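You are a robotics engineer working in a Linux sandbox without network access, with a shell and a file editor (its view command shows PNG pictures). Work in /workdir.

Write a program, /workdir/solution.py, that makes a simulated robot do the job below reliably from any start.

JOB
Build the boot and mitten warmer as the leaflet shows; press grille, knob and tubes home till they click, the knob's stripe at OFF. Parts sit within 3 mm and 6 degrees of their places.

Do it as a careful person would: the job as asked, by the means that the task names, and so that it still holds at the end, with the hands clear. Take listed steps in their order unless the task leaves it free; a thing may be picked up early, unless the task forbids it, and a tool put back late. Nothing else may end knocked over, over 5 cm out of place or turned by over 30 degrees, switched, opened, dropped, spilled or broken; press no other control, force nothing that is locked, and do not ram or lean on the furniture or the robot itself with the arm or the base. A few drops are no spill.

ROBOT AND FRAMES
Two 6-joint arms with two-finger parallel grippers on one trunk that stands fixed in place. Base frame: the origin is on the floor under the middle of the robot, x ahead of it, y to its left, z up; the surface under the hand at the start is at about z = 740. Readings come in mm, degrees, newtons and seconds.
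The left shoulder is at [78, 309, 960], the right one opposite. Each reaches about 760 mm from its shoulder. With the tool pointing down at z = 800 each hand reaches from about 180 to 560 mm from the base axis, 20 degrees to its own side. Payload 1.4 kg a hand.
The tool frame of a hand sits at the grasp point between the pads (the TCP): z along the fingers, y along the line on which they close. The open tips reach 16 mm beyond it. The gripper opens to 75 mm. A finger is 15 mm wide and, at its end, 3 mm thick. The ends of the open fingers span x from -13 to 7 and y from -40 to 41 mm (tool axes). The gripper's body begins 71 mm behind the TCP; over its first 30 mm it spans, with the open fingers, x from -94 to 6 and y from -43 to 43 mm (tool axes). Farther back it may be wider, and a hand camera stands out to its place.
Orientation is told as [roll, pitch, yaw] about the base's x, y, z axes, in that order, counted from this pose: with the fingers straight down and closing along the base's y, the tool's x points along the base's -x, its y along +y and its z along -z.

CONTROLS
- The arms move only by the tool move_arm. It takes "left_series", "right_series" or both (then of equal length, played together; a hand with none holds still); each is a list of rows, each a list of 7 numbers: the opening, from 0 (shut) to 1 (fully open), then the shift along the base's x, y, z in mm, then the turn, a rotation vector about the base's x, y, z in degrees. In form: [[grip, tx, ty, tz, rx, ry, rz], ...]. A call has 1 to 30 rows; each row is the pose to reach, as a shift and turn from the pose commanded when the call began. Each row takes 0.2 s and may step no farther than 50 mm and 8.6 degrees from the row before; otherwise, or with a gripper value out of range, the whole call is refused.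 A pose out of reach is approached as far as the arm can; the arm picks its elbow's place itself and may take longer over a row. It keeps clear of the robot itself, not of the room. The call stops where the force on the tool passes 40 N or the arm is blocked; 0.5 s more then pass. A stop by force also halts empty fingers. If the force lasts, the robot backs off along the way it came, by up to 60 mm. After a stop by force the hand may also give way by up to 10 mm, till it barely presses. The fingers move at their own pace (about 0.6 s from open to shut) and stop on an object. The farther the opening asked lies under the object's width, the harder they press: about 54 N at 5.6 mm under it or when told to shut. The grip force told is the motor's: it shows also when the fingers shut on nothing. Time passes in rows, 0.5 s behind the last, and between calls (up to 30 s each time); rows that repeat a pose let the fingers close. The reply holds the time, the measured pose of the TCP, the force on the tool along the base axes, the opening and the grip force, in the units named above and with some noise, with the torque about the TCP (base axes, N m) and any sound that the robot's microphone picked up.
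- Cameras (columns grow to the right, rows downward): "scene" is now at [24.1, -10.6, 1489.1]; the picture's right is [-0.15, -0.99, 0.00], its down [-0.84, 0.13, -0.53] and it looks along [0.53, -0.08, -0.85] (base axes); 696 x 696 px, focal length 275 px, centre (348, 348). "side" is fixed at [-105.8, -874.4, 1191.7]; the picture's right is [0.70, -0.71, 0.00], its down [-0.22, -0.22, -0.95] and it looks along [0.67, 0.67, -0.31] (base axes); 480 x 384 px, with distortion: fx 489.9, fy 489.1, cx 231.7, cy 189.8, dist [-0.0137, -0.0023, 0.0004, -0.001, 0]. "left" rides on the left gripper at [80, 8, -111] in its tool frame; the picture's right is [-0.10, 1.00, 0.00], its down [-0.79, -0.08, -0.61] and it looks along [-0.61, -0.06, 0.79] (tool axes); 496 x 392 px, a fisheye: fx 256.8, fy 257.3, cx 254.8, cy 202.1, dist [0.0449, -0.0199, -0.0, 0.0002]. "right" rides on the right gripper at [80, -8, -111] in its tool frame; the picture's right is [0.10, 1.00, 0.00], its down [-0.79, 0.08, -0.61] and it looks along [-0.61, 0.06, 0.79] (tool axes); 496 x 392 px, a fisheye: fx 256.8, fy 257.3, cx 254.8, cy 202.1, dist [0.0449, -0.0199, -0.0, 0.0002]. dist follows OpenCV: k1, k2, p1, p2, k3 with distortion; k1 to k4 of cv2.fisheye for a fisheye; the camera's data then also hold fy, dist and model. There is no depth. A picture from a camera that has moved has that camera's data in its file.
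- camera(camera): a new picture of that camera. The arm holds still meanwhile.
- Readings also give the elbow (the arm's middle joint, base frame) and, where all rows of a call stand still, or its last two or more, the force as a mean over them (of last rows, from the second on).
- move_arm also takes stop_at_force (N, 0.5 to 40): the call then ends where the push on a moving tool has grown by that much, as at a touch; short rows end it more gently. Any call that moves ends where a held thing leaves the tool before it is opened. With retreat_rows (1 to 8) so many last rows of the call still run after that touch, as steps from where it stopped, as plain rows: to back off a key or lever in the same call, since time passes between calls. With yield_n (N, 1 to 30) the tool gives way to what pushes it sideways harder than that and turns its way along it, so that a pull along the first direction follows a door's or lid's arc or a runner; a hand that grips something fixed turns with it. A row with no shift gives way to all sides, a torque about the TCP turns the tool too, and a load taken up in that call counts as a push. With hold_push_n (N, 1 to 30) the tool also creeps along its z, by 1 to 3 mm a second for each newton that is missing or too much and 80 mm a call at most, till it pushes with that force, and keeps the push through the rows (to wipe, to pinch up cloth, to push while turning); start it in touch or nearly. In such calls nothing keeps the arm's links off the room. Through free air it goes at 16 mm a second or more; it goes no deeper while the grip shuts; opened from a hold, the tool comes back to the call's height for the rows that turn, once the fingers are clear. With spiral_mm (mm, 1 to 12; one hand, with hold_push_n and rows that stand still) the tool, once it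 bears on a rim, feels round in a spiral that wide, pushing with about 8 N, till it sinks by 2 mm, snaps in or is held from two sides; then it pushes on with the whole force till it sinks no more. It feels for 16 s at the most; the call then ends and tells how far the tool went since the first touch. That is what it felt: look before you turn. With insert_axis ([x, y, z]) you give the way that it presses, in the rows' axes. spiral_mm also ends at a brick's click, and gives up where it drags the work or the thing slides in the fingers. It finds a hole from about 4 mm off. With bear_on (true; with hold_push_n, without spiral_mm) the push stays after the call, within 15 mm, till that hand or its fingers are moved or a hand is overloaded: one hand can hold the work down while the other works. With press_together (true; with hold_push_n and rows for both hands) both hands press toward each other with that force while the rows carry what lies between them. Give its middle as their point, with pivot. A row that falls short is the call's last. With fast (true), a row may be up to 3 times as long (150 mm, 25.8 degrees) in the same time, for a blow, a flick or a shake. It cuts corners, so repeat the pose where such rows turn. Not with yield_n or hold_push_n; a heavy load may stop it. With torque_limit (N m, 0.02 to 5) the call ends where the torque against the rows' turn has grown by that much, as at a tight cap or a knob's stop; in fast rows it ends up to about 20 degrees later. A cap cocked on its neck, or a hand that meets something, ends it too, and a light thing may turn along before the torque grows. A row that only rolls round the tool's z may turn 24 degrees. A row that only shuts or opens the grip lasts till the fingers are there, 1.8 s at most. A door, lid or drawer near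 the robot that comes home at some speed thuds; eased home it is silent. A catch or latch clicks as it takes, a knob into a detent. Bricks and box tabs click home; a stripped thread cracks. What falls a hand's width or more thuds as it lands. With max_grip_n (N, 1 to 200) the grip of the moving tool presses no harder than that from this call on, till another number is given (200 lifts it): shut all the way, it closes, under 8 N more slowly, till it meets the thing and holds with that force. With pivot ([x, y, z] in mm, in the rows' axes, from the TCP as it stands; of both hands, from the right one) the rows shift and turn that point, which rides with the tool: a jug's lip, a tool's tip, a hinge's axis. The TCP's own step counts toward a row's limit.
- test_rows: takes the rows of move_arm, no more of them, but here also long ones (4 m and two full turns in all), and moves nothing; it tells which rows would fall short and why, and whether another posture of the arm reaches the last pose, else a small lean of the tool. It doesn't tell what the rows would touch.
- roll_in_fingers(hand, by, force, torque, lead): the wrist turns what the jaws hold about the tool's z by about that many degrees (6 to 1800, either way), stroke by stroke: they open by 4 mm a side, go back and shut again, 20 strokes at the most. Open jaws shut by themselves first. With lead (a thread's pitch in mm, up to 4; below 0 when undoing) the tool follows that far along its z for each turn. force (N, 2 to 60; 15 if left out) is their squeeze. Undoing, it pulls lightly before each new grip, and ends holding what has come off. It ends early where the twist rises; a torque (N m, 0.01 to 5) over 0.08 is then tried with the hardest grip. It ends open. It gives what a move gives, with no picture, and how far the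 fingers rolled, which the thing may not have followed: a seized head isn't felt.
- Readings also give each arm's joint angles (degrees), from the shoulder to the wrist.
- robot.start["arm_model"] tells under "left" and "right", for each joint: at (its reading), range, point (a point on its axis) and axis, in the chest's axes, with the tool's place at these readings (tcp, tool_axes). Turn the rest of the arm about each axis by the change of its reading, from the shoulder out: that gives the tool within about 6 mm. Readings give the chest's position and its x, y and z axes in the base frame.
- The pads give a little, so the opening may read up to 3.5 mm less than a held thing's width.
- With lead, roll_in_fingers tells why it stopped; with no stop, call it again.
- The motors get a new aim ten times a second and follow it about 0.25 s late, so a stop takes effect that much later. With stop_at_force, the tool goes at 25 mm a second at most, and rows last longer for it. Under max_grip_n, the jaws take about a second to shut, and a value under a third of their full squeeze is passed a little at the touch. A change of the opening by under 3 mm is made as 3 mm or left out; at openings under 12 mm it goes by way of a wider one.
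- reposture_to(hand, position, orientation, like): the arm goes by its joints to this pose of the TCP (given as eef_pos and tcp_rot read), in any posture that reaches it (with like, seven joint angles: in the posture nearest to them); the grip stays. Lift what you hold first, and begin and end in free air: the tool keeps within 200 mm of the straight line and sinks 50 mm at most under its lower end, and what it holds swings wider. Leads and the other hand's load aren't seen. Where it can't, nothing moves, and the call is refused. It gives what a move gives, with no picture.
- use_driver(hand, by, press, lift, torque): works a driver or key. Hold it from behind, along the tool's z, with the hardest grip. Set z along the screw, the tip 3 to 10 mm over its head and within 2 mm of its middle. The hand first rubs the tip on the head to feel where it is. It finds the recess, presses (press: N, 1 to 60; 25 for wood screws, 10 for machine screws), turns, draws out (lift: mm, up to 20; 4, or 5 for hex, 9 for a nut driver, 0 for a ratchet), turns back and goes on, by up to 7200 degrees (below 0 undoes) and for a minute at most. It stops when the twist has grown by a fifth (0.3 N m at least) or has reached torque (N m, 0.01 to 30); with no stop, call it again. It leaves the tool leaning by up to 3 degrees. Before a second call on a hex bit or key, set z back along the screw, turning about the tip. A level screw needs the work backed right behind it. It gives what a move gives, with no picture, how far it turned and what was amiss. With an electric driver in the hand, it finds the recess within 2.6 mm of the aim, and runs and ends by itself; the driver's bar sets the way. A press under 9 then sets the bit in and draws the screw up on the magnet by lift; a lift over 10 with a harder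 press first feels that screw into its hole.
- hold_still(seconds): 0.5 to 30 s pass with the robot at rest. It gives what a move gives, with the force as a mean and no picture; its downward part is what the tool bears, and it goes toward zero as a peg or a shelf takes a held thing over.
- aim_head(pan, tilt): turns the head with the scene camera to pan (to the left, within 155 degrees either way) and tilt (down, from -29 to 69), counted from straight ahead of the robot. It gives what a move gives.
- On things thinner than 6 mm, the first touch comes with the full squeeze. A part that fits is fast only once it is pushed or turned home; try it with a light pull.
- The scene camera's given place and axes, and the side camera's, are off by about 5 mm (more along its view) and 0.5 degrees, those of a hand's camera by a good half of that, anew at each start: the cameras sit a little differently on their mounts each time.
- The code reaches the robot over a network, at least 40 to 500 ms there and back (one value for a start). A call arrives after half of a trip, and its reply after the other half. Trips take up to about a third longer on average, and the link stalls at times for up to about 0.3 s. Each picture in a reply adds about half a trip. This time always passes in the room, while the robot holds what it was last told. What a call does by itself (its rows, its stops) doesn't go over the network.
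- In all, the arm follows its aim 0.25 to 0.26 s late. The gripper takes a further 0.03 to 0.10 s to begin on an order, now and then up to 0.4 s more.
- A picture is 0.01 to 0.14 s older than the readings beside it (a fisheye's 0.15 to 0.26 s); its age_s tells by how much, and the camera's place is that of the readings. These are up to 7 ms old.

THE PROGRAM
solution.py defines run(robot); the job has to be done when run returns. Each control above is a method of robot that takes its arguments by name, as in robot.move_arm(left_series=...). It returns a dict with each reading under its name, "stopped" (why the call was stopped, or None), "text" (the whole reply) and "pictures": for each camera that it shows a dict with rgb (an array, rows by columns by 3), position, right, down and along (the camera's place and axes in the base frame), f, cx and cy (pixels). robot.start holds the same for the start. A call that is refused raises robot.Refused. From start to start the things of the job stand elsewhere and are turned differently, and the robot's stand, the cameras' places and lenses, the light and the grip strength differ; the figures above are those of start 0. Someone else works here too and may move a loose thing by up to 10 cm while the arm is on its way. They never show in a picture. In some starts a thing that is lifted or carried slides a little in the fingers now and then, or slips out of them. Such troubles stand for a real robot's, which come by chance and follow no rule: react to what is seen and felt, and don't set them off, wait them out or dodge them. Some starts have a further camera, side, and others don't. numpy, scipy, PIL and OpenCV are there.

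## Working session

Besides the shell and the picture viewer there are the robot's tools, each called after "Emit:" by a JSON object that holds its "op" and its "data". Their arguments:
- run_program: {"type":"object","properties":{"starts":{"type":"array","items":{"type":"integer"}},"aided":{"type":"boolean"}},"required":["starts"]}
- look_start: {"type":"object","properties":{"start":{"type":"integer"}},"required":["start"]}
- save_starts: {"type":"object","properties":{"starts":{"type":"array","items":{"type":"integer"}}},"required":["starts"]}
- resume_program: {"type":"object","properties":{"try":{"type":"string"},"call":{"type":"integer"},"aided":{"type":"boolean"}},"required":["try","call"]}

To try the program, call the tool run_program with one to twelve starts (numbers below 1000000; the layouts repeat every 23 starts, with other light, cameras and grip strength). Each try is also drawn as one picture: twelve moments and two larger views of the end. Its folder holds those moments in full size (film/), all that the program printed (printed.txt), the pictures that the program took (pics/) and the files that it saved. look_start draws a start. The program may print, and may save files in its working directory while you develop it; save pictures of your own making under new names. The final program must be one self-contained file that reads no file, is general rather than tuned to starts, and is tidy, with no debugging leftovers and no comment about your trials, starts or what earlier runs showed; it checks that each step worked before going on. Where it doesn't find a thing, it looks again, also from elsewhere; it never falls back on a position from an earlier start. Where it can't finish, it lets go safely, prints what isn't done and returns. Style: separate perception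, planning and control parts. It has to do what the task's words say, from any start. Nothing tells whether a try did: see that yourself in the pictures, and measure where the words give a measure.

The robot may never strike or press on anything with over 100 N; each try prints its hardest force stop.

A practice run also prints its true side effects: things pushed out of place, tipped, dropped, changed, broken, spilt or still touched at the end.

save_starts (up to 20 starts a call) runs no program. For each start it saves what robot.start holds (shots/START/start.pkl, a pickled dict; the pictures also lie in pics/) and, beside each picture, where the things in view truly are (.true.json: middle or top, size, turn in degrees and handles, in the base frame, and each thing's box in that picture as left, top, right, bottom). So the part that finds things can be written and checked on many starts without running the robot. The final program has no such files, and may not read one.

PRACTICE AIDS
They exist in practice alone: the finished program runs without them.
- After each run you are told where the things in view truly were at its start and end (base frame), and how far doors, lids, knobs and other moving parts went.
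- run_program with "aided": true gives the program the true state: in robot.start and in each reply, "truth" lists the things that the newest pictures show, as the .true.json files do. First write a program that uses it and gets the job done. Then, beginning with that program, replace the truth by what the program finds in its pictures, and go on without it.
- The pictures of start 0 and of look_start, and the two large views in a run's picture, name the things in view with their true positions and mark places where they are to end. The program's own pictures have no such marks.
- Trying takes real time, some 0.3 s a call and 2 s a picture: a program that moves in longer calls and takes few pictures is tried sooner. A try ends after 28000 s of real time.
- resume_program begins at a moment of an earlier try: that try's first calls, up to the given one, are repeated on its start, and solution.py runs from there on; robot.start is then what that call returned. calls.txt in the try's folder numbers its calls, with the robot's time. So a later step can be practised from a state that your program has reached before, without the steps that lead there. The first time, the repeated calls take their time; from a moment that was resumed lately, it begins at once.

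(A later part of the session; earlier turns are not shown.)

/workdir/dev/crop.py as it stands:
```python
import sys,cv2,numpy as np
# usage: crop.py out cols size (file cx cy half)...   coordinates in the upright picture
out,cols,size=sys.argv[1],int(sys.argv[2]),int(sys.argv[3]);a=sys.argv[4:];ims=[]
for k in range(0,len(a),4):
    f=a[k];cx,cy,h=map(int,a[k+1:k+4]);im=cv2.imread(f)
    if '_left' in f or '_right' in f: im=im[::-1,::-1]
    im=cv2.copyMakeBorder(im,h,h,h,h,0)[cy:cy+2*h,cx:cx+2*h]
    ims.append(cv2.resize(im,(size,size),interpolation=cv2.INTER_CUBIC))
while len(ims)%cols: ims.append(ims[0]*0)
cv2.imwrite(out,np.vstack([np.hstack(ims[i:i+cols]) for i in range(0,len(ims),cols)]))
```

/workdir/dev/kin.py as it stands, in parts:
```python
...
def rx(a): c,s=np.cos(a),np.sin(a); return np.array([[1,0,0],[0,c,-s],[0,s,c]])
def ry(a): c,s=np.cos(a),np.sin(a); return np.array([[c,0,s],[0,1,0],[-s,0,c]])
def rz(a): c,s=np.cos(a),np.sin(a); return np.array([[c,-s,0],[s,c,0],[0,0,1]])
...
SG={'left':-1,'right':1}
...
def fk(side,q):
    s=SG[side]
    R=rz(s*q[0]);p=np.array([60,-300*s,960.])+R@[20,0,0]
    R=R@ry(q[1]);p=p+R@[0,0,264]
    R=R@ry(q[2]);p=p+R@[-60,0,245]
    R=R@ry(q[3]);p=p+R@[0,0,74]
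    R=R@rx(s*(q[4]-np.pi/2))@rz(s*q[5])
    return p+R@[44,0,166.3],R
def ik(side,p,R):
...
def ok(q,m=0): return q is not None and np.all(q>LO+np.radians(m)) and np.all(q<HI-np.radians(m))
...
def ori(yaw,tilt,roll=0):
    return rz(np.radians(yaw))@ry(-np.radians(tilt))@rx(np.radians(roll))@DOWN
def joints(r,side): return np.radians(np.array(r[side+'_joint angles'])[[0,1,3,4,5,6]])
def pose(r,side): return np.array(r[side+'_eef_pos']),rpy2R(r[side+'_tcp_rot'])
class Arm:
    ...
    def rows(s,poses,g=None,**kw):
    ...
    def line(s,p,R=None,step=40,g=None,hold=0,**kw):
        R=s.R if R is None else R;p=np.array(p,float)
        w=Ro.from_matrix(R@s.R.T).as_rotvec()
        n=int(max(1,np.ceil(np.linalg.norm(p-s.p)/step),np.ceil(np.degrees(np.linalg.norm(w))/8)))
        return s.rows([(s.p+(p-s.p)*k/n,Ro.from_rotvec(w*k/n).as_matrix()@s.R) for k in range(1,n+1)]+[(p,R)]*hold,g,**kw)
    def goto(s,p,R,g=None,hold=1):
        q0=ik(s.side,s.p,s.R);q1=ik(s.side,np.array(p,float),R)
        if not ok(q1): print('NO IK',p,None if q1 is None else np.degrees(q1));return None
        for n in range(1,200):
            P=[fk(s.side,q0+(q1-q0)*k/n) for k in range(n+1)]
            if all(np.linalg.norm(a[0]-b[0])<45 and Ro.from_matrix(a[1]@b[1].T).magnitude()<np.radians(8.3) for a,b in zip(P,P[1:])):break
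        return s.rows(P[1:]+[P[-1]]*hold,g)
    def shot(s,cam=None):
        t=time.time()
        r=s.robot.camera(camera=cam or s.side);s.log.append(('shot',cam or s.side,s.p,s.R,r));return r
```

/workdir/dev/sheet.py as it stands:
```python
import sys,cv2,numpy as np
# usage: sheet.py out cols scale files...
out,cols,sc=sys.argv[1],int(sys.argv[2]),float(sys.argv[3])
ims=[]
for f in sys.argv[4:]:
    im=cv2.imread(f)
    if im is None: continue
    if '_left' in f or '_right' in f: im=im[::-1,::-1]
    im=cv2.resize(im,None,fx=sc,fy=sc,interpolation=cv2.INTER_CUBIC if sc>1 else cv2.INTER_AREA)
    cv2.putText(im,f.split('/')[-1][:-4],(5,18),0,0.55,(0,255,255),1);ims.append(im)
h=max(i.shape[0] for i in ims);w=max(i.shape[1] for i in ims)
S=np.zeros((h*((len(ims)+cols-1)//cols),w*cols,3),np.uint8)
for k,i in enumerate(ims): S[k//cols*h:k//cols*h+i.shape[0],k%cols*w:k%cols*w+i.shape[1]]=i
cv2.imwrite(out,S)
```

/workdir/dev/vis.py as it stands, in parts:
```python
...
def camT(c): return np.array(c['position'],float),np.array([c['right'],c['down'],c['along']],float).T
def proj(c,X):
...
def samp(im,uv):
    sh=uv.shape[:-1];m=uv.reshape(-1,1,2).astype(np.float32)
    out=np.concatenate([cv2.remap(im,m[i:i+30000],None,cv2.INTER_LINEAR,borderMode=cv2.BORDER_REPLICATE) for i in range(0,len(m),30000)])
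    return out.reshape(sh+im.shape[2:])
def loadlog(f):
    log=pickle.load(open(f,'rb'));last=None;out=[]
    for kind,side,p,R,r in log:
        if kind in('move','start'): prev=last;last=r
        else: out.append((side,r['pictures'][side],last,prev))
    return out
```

```bash
cd /workdir; cat > dev/errmodel.py <<'EOF'
from vis import *
from scipy.optimize import least_squares
def camnom(side):
    s=-SG[side]
    R=np.array([[-.0973*s,.9953,0],[-.787,-.0766*s,-.612],[-.6095,-.0595*s,.7905]]).T
    U,_,V=np.linalg.svd(R);return np.array([80,8*s,-111.5]),U@V
def chain(side,q):
    s=SG[side];P=[];A=[]
    R=rz(s*q[0]);p=np.array([60,-300*s,960.]);P.append(p);A.append(np.array([0,0,s]));p=p+R@[20,0,0]
    for k,d in((1,[0,0,264]),(2,[-60,0,245]),(3,[0,0,74])):
        P.append(p);A.append(R[:,1]);R=R@ry(q[k]);p=p+R@d
    P.append(p);A.append(s*R[:,0]);R=R@rx(s*(q[4]-np.pi/2));P.append(p);A.append(s*R[:,2]);R=R@rz(s*q[5])
    return np.array(P),np.array(A),p+R@[44,0,166.3],R
def gravity(side,q):
    P,A,t,R=chain(side,q)
    M=[(1.3,(P[1]+P[2])/2,1),(1.0,(P[2]+P[3])/2,2),(.45,(P[3]+P[4])/2,3),(.37,P[4],4),(.65,P[4]+R@[3,0,85],5),(.08,t+R@[70,0,-111],5)]
    return np.array([sum(A[j]@np.cross(c-P[j],[0,0,-9.81*m]) for m,c,l in M if l>=j) for j in range(6)])/1000
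EOF
cat > t7.py <<'EOF'
import sys; sys.path.insert(0,'dev')
from errmodel import *
D=pickle.load(open('cal2.pkl','rb'))
names=['off']*6+['cam']*6+['base']*4+['scale']+['comp']*6+['back']*6+['mount']*6+['gsign']*6+['tool']*0
for use in (['off','cam','base','scale'],['off','cam','base','scale','comp'],['off','cam','base','scale','comp','back'],['off','cam','base','scale','comp','gsign'],names):
  print(set(use))
  for k in range(4):
    S=D[k*26:k*26+26];side=S[0]['side'];pc,Rc=camnom(side)
    Q=[joints(o['last'],side) for o in S];G=[gravity(side,q) for q in Q];B=[np.sign(q-joints(o['prev'],side)) for q,o in zip(Q,S)]
    sig=np.array([3]*6+[2,2,2,.5,.5,.5]+[.4,.4,.1,.4]+[.01]+[1]*6+[1]*6+[5,5,5,1,1,1]+[1]*6)*np.isin(names,use)
    def res(z):
        x=z*sig;out=[]
        for o,q,g,b in zip(S,Q,G,B):
            p,R=fk(side,q+np.radians(x[:6]+x[17:23]*g+x[23:29]*b+x[35:41]*np.tanh(g/.1)))
            M=Ro.from_rotvec(x[32:35],degrees=True).as_matrix();o0=np.array([60,-300*SG[side],960]);p=M@(p-o0)+o0+x[29:32];R=M@R
            Rb=o['Rb']@rz(np.radians(x[15]));tb=o['tb']+x[12:15]
            Rt=Rb@o['R'].T;pt=tb-Rt@o['t']*(1+x[16])
            Rm=R@Rc@Ro.from_rotvec(x[9:12],degrees=True).as_matrix();pm=p+R@(pc+x[6:9])
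            v=o['t']*(1+x[16])
            out.append(np.r_[(pt+Rt@v-pm-Rm@v)/.5,Ro.from_matrix(Rt@Rm.T).as_rotvec(degrees=True)/.2])
        return np.r_[np.ravel(out),z]
    o=least_squares(res,np.zeros(len(sig)),loss='soft_l1');x=o.x*sig;r=o.fun[:156].reshape(-1,6)*([.5]*3+[.2]*3)
    print(side,'rms',r.std(0),*[f"{n} {x[np.array(names)==n]*(100 if n=='scale' else 1)}" for n in dict.fromkeys(use)])
EOF
time python3 t7.py
```

```text
{'off', 'base', 'cam', 'scale'}
left rms [1.01 0.68 0.78 0.18 0.14 0.15] off [ 0.26 -0.01  0.69 -2.58  0.56 -0.74] cam [ 3.73  0.25 -6.32  0.02  0.15  0.12] base [ 7.19 -0.3   0.02 -0.18] scale [-0.19]
right rms [0.8  1.   1.18 0.29 0.22 0.16] off [-0.34  0.31  0.48  0.14  0.15 -1.26] cam [ 2.99  1.95 -6.65 -0.17  0.02 -0.34] base [-0.39 -0.21 -0.   -0.36] scale [0.7]
left rms [1.24 0.78 1.1  0.27 0.19 0.19] off [-0.92 -0.53  1.33 -0.44 -1.13  1.55] cam [3.12 0.76 2.28 0.06 0.34 0.07] base [-0.82  0.16 -0.    0.47] scale [1.01]
right rms [0.93 0.82 0.68 0.11 0.14 0.17] off [-0.07  0.43  0.1  -2.88 -0.57 -3.08] cam [ 1.74  2.28 -5.39 -0.1  -0.03 -0.54] base [11.61  0.71  0.01  0.34] scale [0.3]
{'off', 'comp', 'base', 'scale', 'cam'}
left rms [0.83 0.72 0.68 0.19 0.08 0.15] off [ 0.3  -0.56  0.97 -2.5   0.59 -0.68] cam [ 3.61  0.31 -4.31  0.01  0.15  0.1 ] base [ 6.95 -0.3   0.03 -0.16] scale [-0.47] comp [ 0.    0.04 -0.07  0.54  0.42  0.17]
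right rms [0.73 1.09 1.08 0.28 0.19 0.16] off [-0.37  0.23  0.55  0.26  0.14 -1.33] cam [ 2.94  2.1  -5.26 -0.21  0.02 -0.37] base [-0.21 -0.12 -0.   -0.32] scale [0.44] comp [ 0.    0.02 -0.06  0.42  0.1   0.41]
left rms [1.12 0.89 1.02 0.26 0.14 0.19] off [-0.9  -0.86  1.63 -0.46 -1.11  1.53] cam [2.92 0.77 3.22 0.04 0.31 0.05] base [-1.02  0.17  0.01  0.44] scale [0.72] comp [ 0.    0.03 -0.06  0.34 -0.06  0.08]
right rms [0.99 0.81 0.66 0.11 0.12 0.17] off [ 0.11 -0.8  -0.26 -3.03 -0.54 -3.14] cam [ 1.11  2.19 -3.74 -0.05 -0.01 -0.48] base [9.16 0.65 0.02 0.54] scale [-0.07] comp [ 0.    0.06  0.2  -0.07  0.51  0.14]
{'off', 'comp', 'back', 'base', 'scale', 'cam'}
left rms [0.69 0.61 0.6  0.17 0.1  0.11] off [ 0.25 -0.36  0.78 -2.48  0.57 -0.72] cam [ 3.43  0.33 -4.59 -0.02  0.16  0.1 ] base [ 7.62 -0.3   0.03 -0.17] scale [-0.54] comp [-0.    0.04 -0.07  0.55  0.14 -0.1 ] back [-0.07 -0.03  0.01  0.02 -0.12 -0.1 ]
right rms [0.71 0.83 0.99 0.26 0.22 0.15] off [-0.35  0.54  1.59 -0.06  0.18 -1.36] cam [ 2.25  2.36 -6.2  -0.25  0.01 -0.4 ] base [-0.24 -0.14  0.   -0.23] scale [-0.11] comp [-0.    0.02 -0.26  0.6  -0.27  0.39] back [-0.14 -0.08  0.03  0.05 -0.12  0.03]
left rms [0.79 0.59 1.05 0.27 0.13 0.18] off [-0.93 -0.33  1.13 -0.58 -1.05  1.74] cam [2.49 0.48 2.78 0.   0.29 0.08] base [-0.23  0.06  0.01  0.6 ] scale [0.18] comp [ 0.    0.02 -0.01  0.31  0.    0.03] back [-0.15 -0.06 -0.07 -0.09 -0.02 -0.02]
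right rms [0.62 0.46 0.63 0.1  0.12 0.1 ] off [-0.07 -0.09 -0.84 -2.87 -0.56 -3.15] cam [ 1.27  1.96 -4.23 -0.01 -0.03 -0.49] base [11.42  0.69  0.02  0.4 ] scale [-0.15] comp [0.   0.04 0.18 0.05 0.63 0.27] back [-0.12  0.02  0.04  0.04 -0.01 -0.06]
{'off', 'comp', 'gsign', 'base', 'scale', 'cam'}
left rms [0.78 0.66 0.66 0.17 0.08 0.15] off [ 0.28 -0.38  0.81 -2.42  0.59 -0.66] cam [ 3.81  0.36 -4.57 -0.01  0.16  0.1 ] base [ 7.26 -0.31  0.03 -0.12] scale [-0.35] comp [ 0.    0.04 -0.08  0.19 -0.01  0.02] gsign [-0.   -0.04  0.09  0.17  0.11  0.2 ]
right rms [0.8  0.99 1.09 0.25 0.19 0.17] off [-0.36  0.16  0.79  0.21  0.15 -1.4 ] cam [ 3.04  2.08 -5.08 -0.23  0.03 -0.36] base [-0.29 -0.17 -0.01 -0.25] scale [0.4] comp [-0.    0.02 -0.13  0.32 -0.45  0.03] gsign [0.   0.02 0.09 0.14 0.15 0.34]
left rms [0.95 0.99 0.99 0.27 0.13 0.19] off [-0.9  -0.76  1.73 -0.56 -1.14  1.51] cam [2.67 0.73 3.14 0.06 0.34 0.07] base [-1.25  0.18  0.    0.41] scale [0.53] comp [-0.    0.03 -0.09 -0.01  0.11  0.01] gsign [-0.   -0.08  0.17  0.17 -0.06  0.15]
right rms [0.99 0.77 0.67 0.11 0.11 0.18] off [ 0.1  -0.68 -0.1  -3.   -0.53 -3.14] cam [ 1.14  2.18 -3.79 -0.07 -0.01 -0.48] base [9.29 0.66 0.02 0.53] scale [-0.04] comp [-0.    0.06  0.17  0.06  0.31  0.02] gsign [ 0.   -0.07 -0.01 -0.1   0.05  0.18]
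{'off', 'comp', 'gsign', 'back', 'base', 'scale', 'mount', 'cam'}
left rms [0.55 0.49 0.3  0.09 0.1  0.07] off [ 0.27  0.13  0.4  -1.99  0.37 -0.58] cam [ 3.43  0.66 -4.54 -0.05  0.17  0.06] base [ 0.03 -0.    0.   -0.1 ] scale [-0.61] comp [-0.    0.04 -0.11  0.37 -0.28 -0.01] back [-0.08 -0.01  0.02 -0.   -0.11 -0.06] mount [-8.09  0.64 -2.97  0.06 -0.69 -0.03] gsign [-0.    0.01  0.04  0.12  0.21 -0.05]
right rms [0.53 0.57 0.51 0.11 0.13 0.1 ] off [-0.08  2.06 -0.12 -0.2  -0.36 -1.11] cam [ 2.11  2.32 -4.93 -0.27  0.   -0.4 ] base [-0.01  0.01  0.   -0.13] scale [-0.81] comp [0.   0.02 0.13 0.16 0.44 0.  ] back [-0.13 -0.02 -0.02 -0.01 -0.11  0.01] mount [ 2.6  -0.95 -0.74  0.51 -1.98 -0.  ] gsign [ 0.    0.19 -0.01  0.07  0.13  0.04]
left rms [0.39 0.43 0.38 0.1  0.1  0.07] off [-0.41  0.27 -0.01 -0.05 -1.67  1.76] cam [1.56 0.9  2.92 0.   0.3  0.02] base [-0.02 -0.02  0.    0.17] scale [-0.52] comp [-0.    0.05  0.17  0.11 -0.03 -0.04] back [-0.14 -0.05 -0.03 -0.04 -0.05 -0.01] mount [ 2.91  2.77 -4.71  0.19 -1.51  0.05] gsign [ 0.    0.03 -0.    0.08  0.15 -0.45]
right rms [0.39 0.35 0.45 0.09 0.09 0.06] off [-0.1   0.32 -0.53 -2.44 -0.81 -2.95] cam [ 1.19  1.69 -3.65 -0.07 -0.03 -0.44] base [0.03 0.   0.   0.22] scale [-0.39] comp [0.   0.04 0.05 0.17 0.55 0.01] back [-0.13 -0.    0.02  0.01 -0.05 -0.08] mount [-12.03  -0.21  -3.36   0.03  -0.78  -0.01] gsign [-0.    0.04 -0.06  0.03  0.1   0.09]
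real	0m38.216s
user	1m9.916s
sys	0m0.060s
```

```bash
cd /workdir; python3 -c "
import cv2,glob
for f in sorted(glob.glob('runs/004_start21/film/*'))[:2]+['runs/004_start21/film.png']: print(f,cv2.imread(f).shape)"; ls runs/004_start21/pics | grep -E 'side.png|scene.png'
```

```text
runs/004_start21/film/00_0s.png (400, 640, 3)
runs/004_start21/film/01_16s.png (400, 640, 3)
runs/004_start21/film.png (1000, 1280, 3)
000_scene.png
000_side.png
003_scene.png
026_scene.png
027_side.png
050_scene.png
051_side.png
095_scene.png
096_side.png
119_scene.png
120_side.png
```

View /workdir/runs/004_start21/film.png

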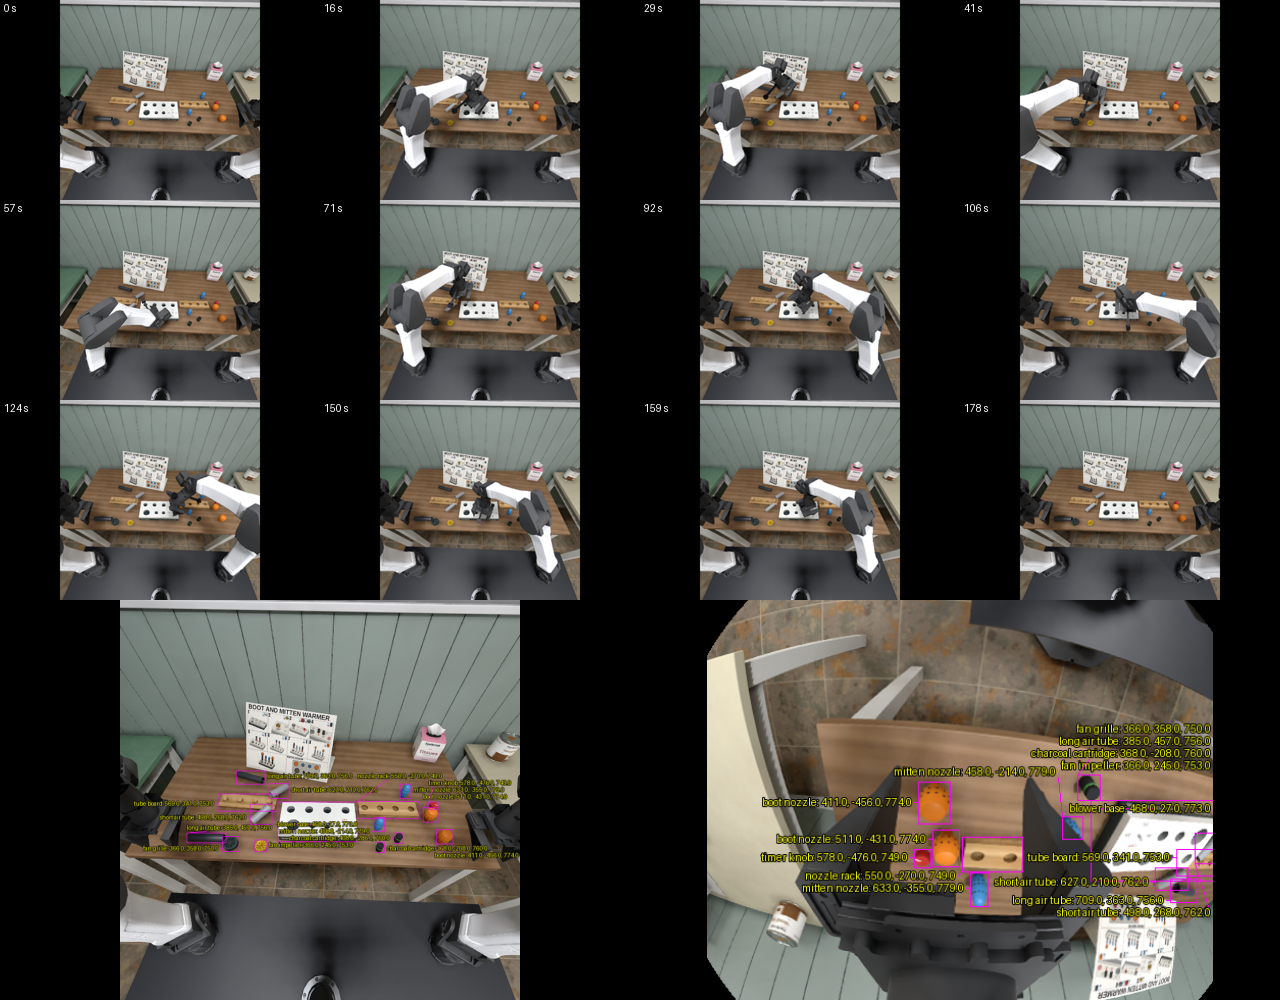

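```bash
cd /workdir; cat > solution.py <<'EOF'
import sys; sys.path.insert(0,'/workdir/dev')
from kin import *
def run(robot):
    log=[('start',None,None,None,robot.start)]
    A={s:Arm(robot,s,log) for s in SG};L=A['left']
    eye=robot.start['pictures']['scene']['position']
    rng=np.random.default_rng(0)
    for ax in ([0,1,0],[1,0,0],[-1,0,0]):
        best=None
        for k in range(6000):
            p=np.array([rng.uniform(230,420),rng.uniform(-50,200),rng.uniform(1050,1280)])
            v=eye-p;d=np.linalg.norm(v);v/=d
            R=Ro.from_rotvec(v*rng.uniform(0,7)).as_matrix()@Ro.align_vectors([v],[ax])[0].as_matrix()
            t=p+R@[30,0,70];q=ik('left',t,R)
            if ok(q,5) and d>330 and (best is None or d<best[0]) and R[2,2]<.3: best=(d,t,R)
        print(ax,best)
        if best is None: continue
        L.goto(best[1],best[2],g=1);L.shot('scene')
        L.line(L.p,g=0,hold=2);L.shot('scene')
    L.goto([300,430,980],ori(0,0),g=1)
    for p in ([680,290,905],[680,260,1010],[650,100,1000],[650,100,900]):
        for tilt in (40,45,50,55,60,65,70):
            if ok(ik('left',np.array(p,float),ori(-14,tilt)),3): L.goto(p,ori(-14,tilt));L.shot();break
    L.goto([450,200,950],ori(-14,20))
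    L.goto([450,30,840],ori(-60,15))
    for g in (1,.8,.6,.4,.2,0):
        L.line(L.p,g=g,hold=2);L.shot();print(L.last['left_width'])
    L.goto([300,430,980],ori(0,0),g=1)
    L=A['right'];L.goto([450,30,840],ori(60,15))
    for g in (1,.8,.6,.4,.2,0):
        L.line(L.p,g=g,hold=2);L.shot();print(L.last['right_width'])
    pickle.dump(log,open('log.pkl','wb'))
EOF
```

```text
(no output)
```

Emit:
{"op": "run_program", "data": {"starts": [21]}}

```text
start 21: the program ran to its end; ended at 75 s after 50 calls; force stops 0; side effects: none; picture: runs/005_start21/film.png
truly, at the start (base frame, mm): blower base middle [468.0, 27.0, 773.0], turned -89.0 degrees; fan impeller middle [366.0, 245.0, 753.0], turned 126.0 degrees; charcoal cartridge middle [408.0, -286.0, 760.0], turned 120.0 degrees; charcoal cartridge middle [368.0, -208.0, 760.0], turned 153.0 degrees; boot nozzle middle [511.0, -431.0, 774.0], turned 22.0 degrees; mitten nozzle middle [458.0, -214.0, 779.0], turned 103.0 degrees; mitten nozzle middle [633.0, -355.0, 779.0], turned 157.0 degrees; boot nozzle middle [411.0, -456.0, 774.0], turned -68.0 degrees; long air tube middle [385.0, 457.0, 756.0], turned -180.0 degrees; short air tube middle [498.0, 268.0, 762.0], turned 48.0 degrees; short air tube middle [627.0, 210.0, 762.0], turned -132.0 degrees; long air tube middle [709.0, 363.0, 756.0], turned -17.0 degrees; fan grille middle [366.0, 358.0, 750.0], turned 93.0 degrees; timer knob middle [578.0, -476.0, 749.0], turned 158.0 degrees; nozzle rack middle [550.0, -270.0, 749.0], turned -90.0 degrees; tube board middle [569.0, 341.0, 753.0], turned -93.0 degrees
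truly, at the end (base frame, mm): blower base middle [468.0, 27.0, 773.0], turned -89.0 degrees; fan impeller middle [366.0, 245.0, 753.0], turned 126.0 degrees; charcoal cartridge middle [408.0, -286.0, 760.0], turned 120.0 degrees; charcoal cartridge middle [368.0, -208.0, 760.0], turned 153.0 degrees; boot nozzle middle [511.0, -431.0, 774.0], turned 22.0 degrees; mitten nozzle middle [458.0, -214.0, 779.0], turned 103.0 degrees; mitten nozzle middle [633.0, -355.0, 779.0], turned 157.0 degrees; boot nozzle middle [411.0, -456.0, 774.0], turned -68.0 degrees; long air tube middle [385.0, 457.0, 756.0], turned -180.0 degrees; short air tube middle [498.0, 268.0, 762.0], turned 48.0 degrees; short air tube middle [627.0, 210.0, 762.0], turned -132.0 degrees; long air tube middle [709.0, 363.0, 756.0], turned -17.0 degrees; fan grille middle [366.0, 358.0, 750.0], turned 93.0 degrees; timer knob middle [578.0, -476.0, 749.0], turned 158.0 degrees; nozzle rack middle [550.0, -270.0, 749.0], turned -90.0 degrees; tube board middle [569.0, 341.0, 753.0], turned -93.0 degrees
[0, 1, 0] (np.float64(469.1846397207303), array([ 306.16,  -74.04, 1115.67]), array([[ 0.81, -0.49,  0.33],
       [ 0.41,  0.05, -0.91],
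       [ 0.43,  0.87,  0.24]]))
[1, 0, 0] (np.float64(331.86068293927127), array([ 190.56,  -38.24, 1233.02]), array([[-0.6 , -0.73, -0.31],
       [-0.07,  0.44, -0.89],
       [ 0.79, -0.52, -0.32]]))
[-1, 0, 0] (np.float64(330.6067580659565), array([ 227.76,  -23.94, 1186.5 ]), array([[ 0.62,  0.68, -0.38],
       [ 0.09, -0.55, -0.83],
       [-0.78,  0.48, -0.4 ]]))
75.0
60.0
45.0
30.0
15.0
0.0
75.0
60.0
45.0
30.0
15.0
0.0
```

```bash
cd /workdir; cat > t8.py <<'EOF'
import sys; sys.path.insert(0,'dev')
from vis import *
L=loadlog('runs/005_start21/log.pkl');ims=[]
for k,(_,c,last,prev) in enumerate(L[:6]):
    p,R=camT(c);tp,tR=pose(last,'left')
    g=np.mgrid[-280:40:.5,-130:130:.5]
    if k<2: X=np.stack([g[1],0*g[0],g[0]],-1)
    else: X=np.stack([0*g[0]-(20 if k<4 else 44),g[1],g[0]],-1)
    im=samp(c['rgb'],proj(c,(X@tR.T+tp-p)@R));im=(255*(im/255.)**.6).astype(np.uint8)
    for x in range(-120,121,40): cv2.line(im,(int((x+130)*2),0),(int((x+130)*2),640),(255,0,0) if x else (0,255,0),1)
    for y in range(-280,41,40): cv2.line(im,(0,int((y+280)*2)),(520,int((y+280)*2)),(255,0,0) if y else (0,255,0),1)
    ims.append(im)
cv2.imwrite('view/a.png',np.vstack([np.hstack(ims[0::2]),np.hstack(ims[1::2])])[...,::-1])
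EOF
python3 t8.py; P=runs/005_start21/pics; ls $P | grep left.png; python3 dev/sheet.py view/b.png 2 1.6 $(ls $P/*_left.png | sed -n 2,5p)
```

```text
000_left.png
020_left.png
022_left.png
024_left.png
027_left.png
032_left.png
034_left.png
036_left.png
039_left.png
041_left.png
043_left.png
```

View /workdir/view/a.png

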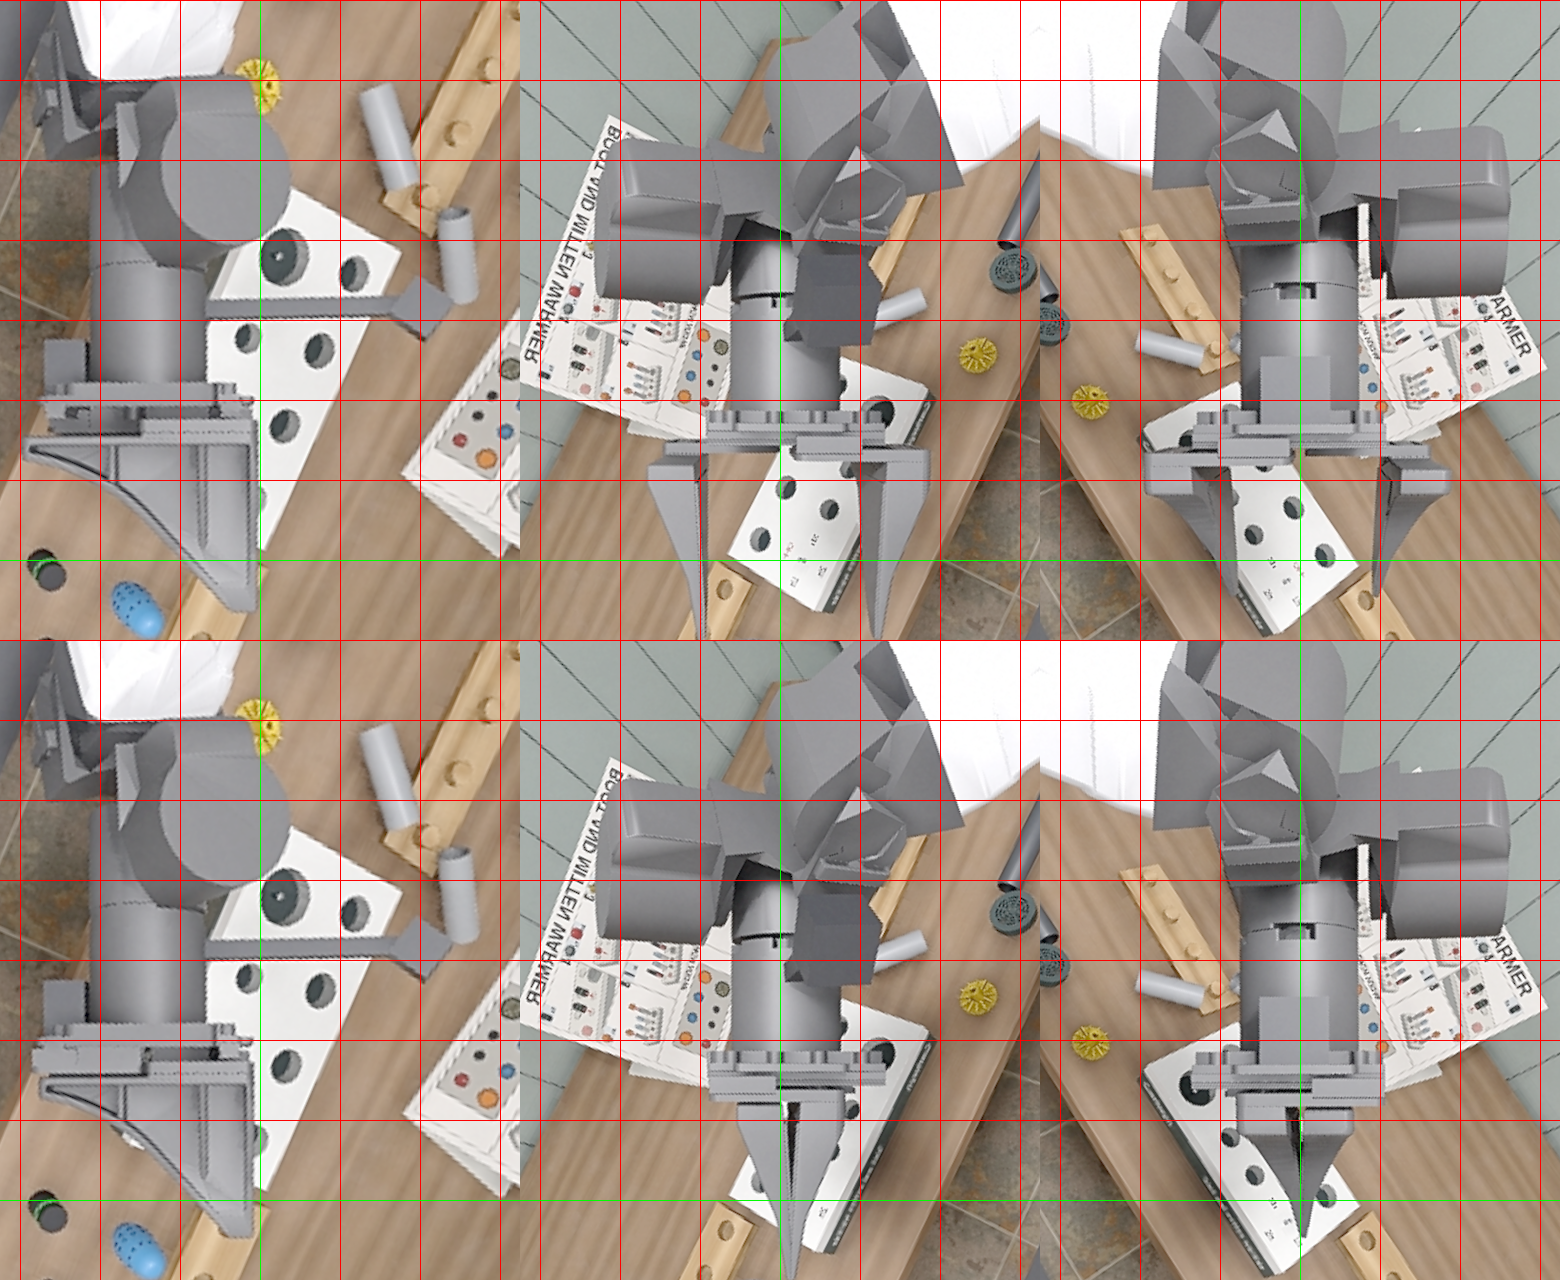

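View /workdir/view/b.png

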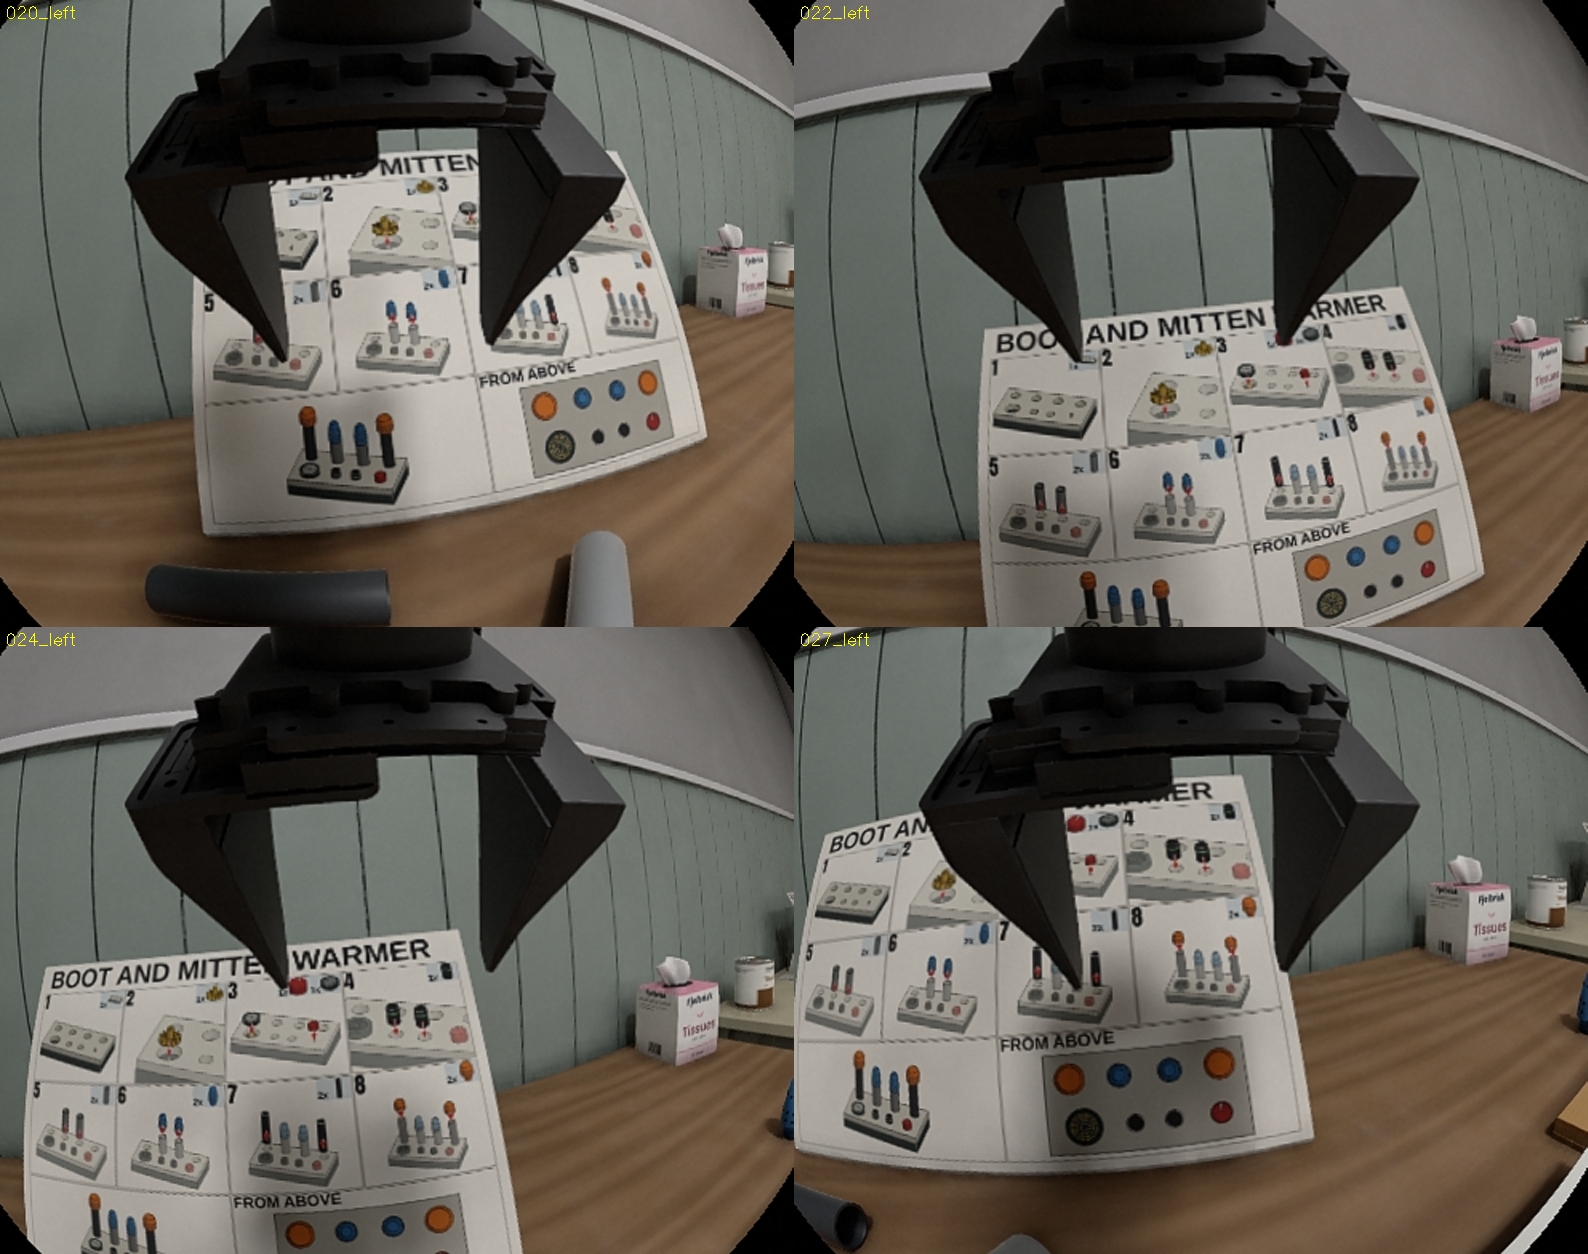

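```bash
cd /workdir
cat > t9.py <<'EOF'
import sys; sys.path.insert(0,'dev')
from errmodel import *
for run in ('004_start21','004_start8'):
  log=pickle.load(open(f'runs/{run}/log.pkl','rb'))
  for side in SG:
    M=[(ik(side,p,R),joints(r,side)) for k,s,p,R,r in log if k=='move' and s==side]
    C=np.array([m[0] for m in M]);Q=np.array([m[1] for m in M]);E=np.degrees(C-Q)[1:];d=np.degrees(np.diff(C,axis=0));G=np.array([gravity(side,q) for q in Q])[1:]
    print(run,side)
    for j in range(6):
        k=abs(d[:,j])>3;A=np.c_[np.sign(d[k,j]),G[k,j],np.ones(k.sum())];x=np.linalg.lstsq(A,E[k,j],rcond=None)[0];print('  j',j,x,'res %.2f'%(E[k,j]-A@x).std(),'raw %.2f'%E[k,j].std())
print(np.c_[d.round(0),E][:14])
EOF
python3 t9.py
```

```text
004_start21 left
  j 0 [0.09 0.   0.03] res 0.14 raw 0.16
  j 1 [ 0.26 -0.03  0.3 ] res 0.27 raw 0.35
  j 2 [-0.02 -0.67  3.27] res 0.42 raw 0.48
  j 3 [ 0.08 -0.01  0.05] res 0.39 raw 0.40
  j 4 [0.24 0.1  0.08] res 0.10 raw 0.25
  j 5 [ 0.23 -1.35  0.07] res 0.19 raw 0.30
004_start21 right
  j 0 [ 0.11  0.   -0.04] res 0.15 raw 0.19
  j 1 [ 0.34  0.03 -0.21] res 0.37 raw 0.53
  j 2 [ 0.37 -0.55  2.71] res 0.61 raw 0.69
  j 3 [0.28 0.14 0.05] res 0.44 raw 0.50
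  j 4 [ 0.24 -0.1  -0.01] res 0.12 raw 0.28
  j 5 [ 0.31  8.44 -0.01] res 0.19 raw 0.32
004_start8 left
  j 0 [ 0.09  0.   -0.02] res 0.09 raw 0.13
  j 1 [ 0.32  0.02 -0.17] res 0.17 raw 0.38
  j 2 [ 0.19 -0.18  0.93] res 0.25 raw 0.32
  j 3 [ 0.3   0.26 -0.02] res 0.23 raw 0.35
  j 4 [ 0.31  0.25 -0.  ] res 0.09 raw 0.30
  j 5 [ 0.26 -4.49 -0.04] res 0.13 raw 0.29
004_start8 right
  j 0 [0.12 0.   0.03] res 0.08 raw 0.15
  j 1 [ 0.38 -0.01  0.03] res 0.11 raw 0.39
  j 2 [ 0.17  0.09 -0.5 ] res 0.23 raw 0.28
  j 3 [ 0.16 -0.19  0.03] res 0.20 raw 0.28
  j 4 [ 0.31  0.02 -0.  ] res 0.14 raw 0.33
  j 5 [ 0.27 -1.81 -0.03] res 0.12 raw 0.30
[[  84.     52.    -59.      2.      2.     56.     -0.01    0.27   -0.35    0.2     0.06    0.31]
 [ -10.     -5.     14.     -9.      7.    -26.      0.02   -0.56    0.09    0.13    0.16   -0.46]
 [  -4.     -0.    -11.     12.    -12.    -41.     -0.18   -0.29   -0.42    0.49   -0.41   -0.19]
 [  15.    -28.     54.    -51.     25.     92.      0.28   -0.46    0.29   -0.43    0.6     0.3 ]
 [ -39.     19.    -12.     20.    -65.     41.     -0.08    0.39   -0.27   -0.09   -0.34    0.19]
 [  43.      4.    -21.     18.     60.   -109.      0.07    0.11    0.24   -0.      0.37   -0.23]
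 [  -5.      1.    -20.     -9.     -0.     45.     -0.16   -0.14   -0.13   -0.17    0.01    0.24]
 [ -26.    -22.     47.    -23.    -35.    -36.     -0.09   -0.4     0.37   -0.51   -0.37   -0.05]
 [  30.     28.    -50.     39.     44.   -104.      0.14    0.46   -0.25    0.35    0.27   -0.47]
 [ -15.     -5.     12.    -14.    -27.     38.     -0.16   -0.55    0.09   -0.1    -0.46    0.18]
 [  15.     11.     -4.     -4.     45.    -36.      0.22    0.32    0.2    -0.33    0.4    -0.3 ]
 [ -18.    -31.     41.    -20.    -43.     63.     -0.12   -0.57    0.25   -0.23   -0.39    0.01]
 [  10.      3.     -5.     -0.      7.     64.      0.14    0.31   -0.35    0.17    0.25    0.14]
 [ -18.    -10.      6.    -11.    -27.    -49.     -0.05   -0.37    0.09   -0.3    -0.05   -0.04]]
```

```bash
cd /workdir; cat > solution.py <<'EOF'
import sys; sys.path.insert(0,'/workdir/dev')
from kin import *
def run(robot):
    log=[]
    A={s:Arm(robot,s,log) for s in SG};a=A['right'];side='right'
    rng=np.random.default_rng(0)
    a.goto([440,-100,860],ori(25,15))
    q0=ik(side,a.p,a.R)
    def qm(): return ik(side,*pose(a.last,side))
    print('loop')
    for d in [0,.15,.3,.45,.6,.75,.9,1.05,.9,.75,.6,.45,.3,.15,0,-.15,-.3,-.3,-.3]:
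        a.rows([fk(side,q0+np.radians(d))]);print(d,np.degrees(qm()-q0),a.last['right_force'],a.last['clock'])
    r=robot.hold_still(seconds=5);a.last=r;print('5s',np.degrees(qm()-q0));print(r['text'])
    print('iterate')
    for k in range(4):
        t=np.array([440,-100,860])+rng.uniform(-5,5,3);qt=ik(side,t,ori(25,15));qc=qt.copy()
        for i in range(4):
            a.rows([fk(side,qc)]*2);print(k,i,pose(a.last,side)[0]-t,np.degrees(qm()-qt));qc+=qt-qm()
    print('dither')
    for k in range(4):
        t=np.array([440,-100,860])+rng.uniform(-5,5,3);qt=ik(side,t,ori(25,15))
        a.rows([fk(side,qt+np.radians(d)*np.array([.4,1,-1,1,1,1])) for d in (.7,.7,-.55,-.55,.4,.4,-.3,-.3,0,0)]);print(k,pose(a.last,side)[0]-t,np.degrees(qm()-qt))
    print('descend')
    for k in range(2):
        a.line([440,-100,880],ori(25,15),step=10,hold=1)
        for z in range(876,851,-4):
            a.line([440,-100,z],hold=1);print(pose(a.last,side)[0]-a.p,np.degrees(qm()-ik(side,a.p,a.R)),a.last['right_force'])
    # drag the base by a socket
    a.line([440,-100,880],g=0)
    a.goto([507,-84,830],ori(25,15));a.shot()
    r=a.line([507,-84,790],step=5,hold_push_n=8,spiral_mm=None) if False else a.line([507,-84,792],step=5,stop_at_force=12);print(r['text'])
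    a.shot()
    for k in range(12):
        r=a.line(a.p+[-6,-3,0],hold=1);print(pose(r,side)[0],r['right_force'],r['stopped'])
    a.shot()
    a.line(a.p+[10,5,0]);a.line(a.p+[0,0,60])
EOF
```

```text
(no output)
```

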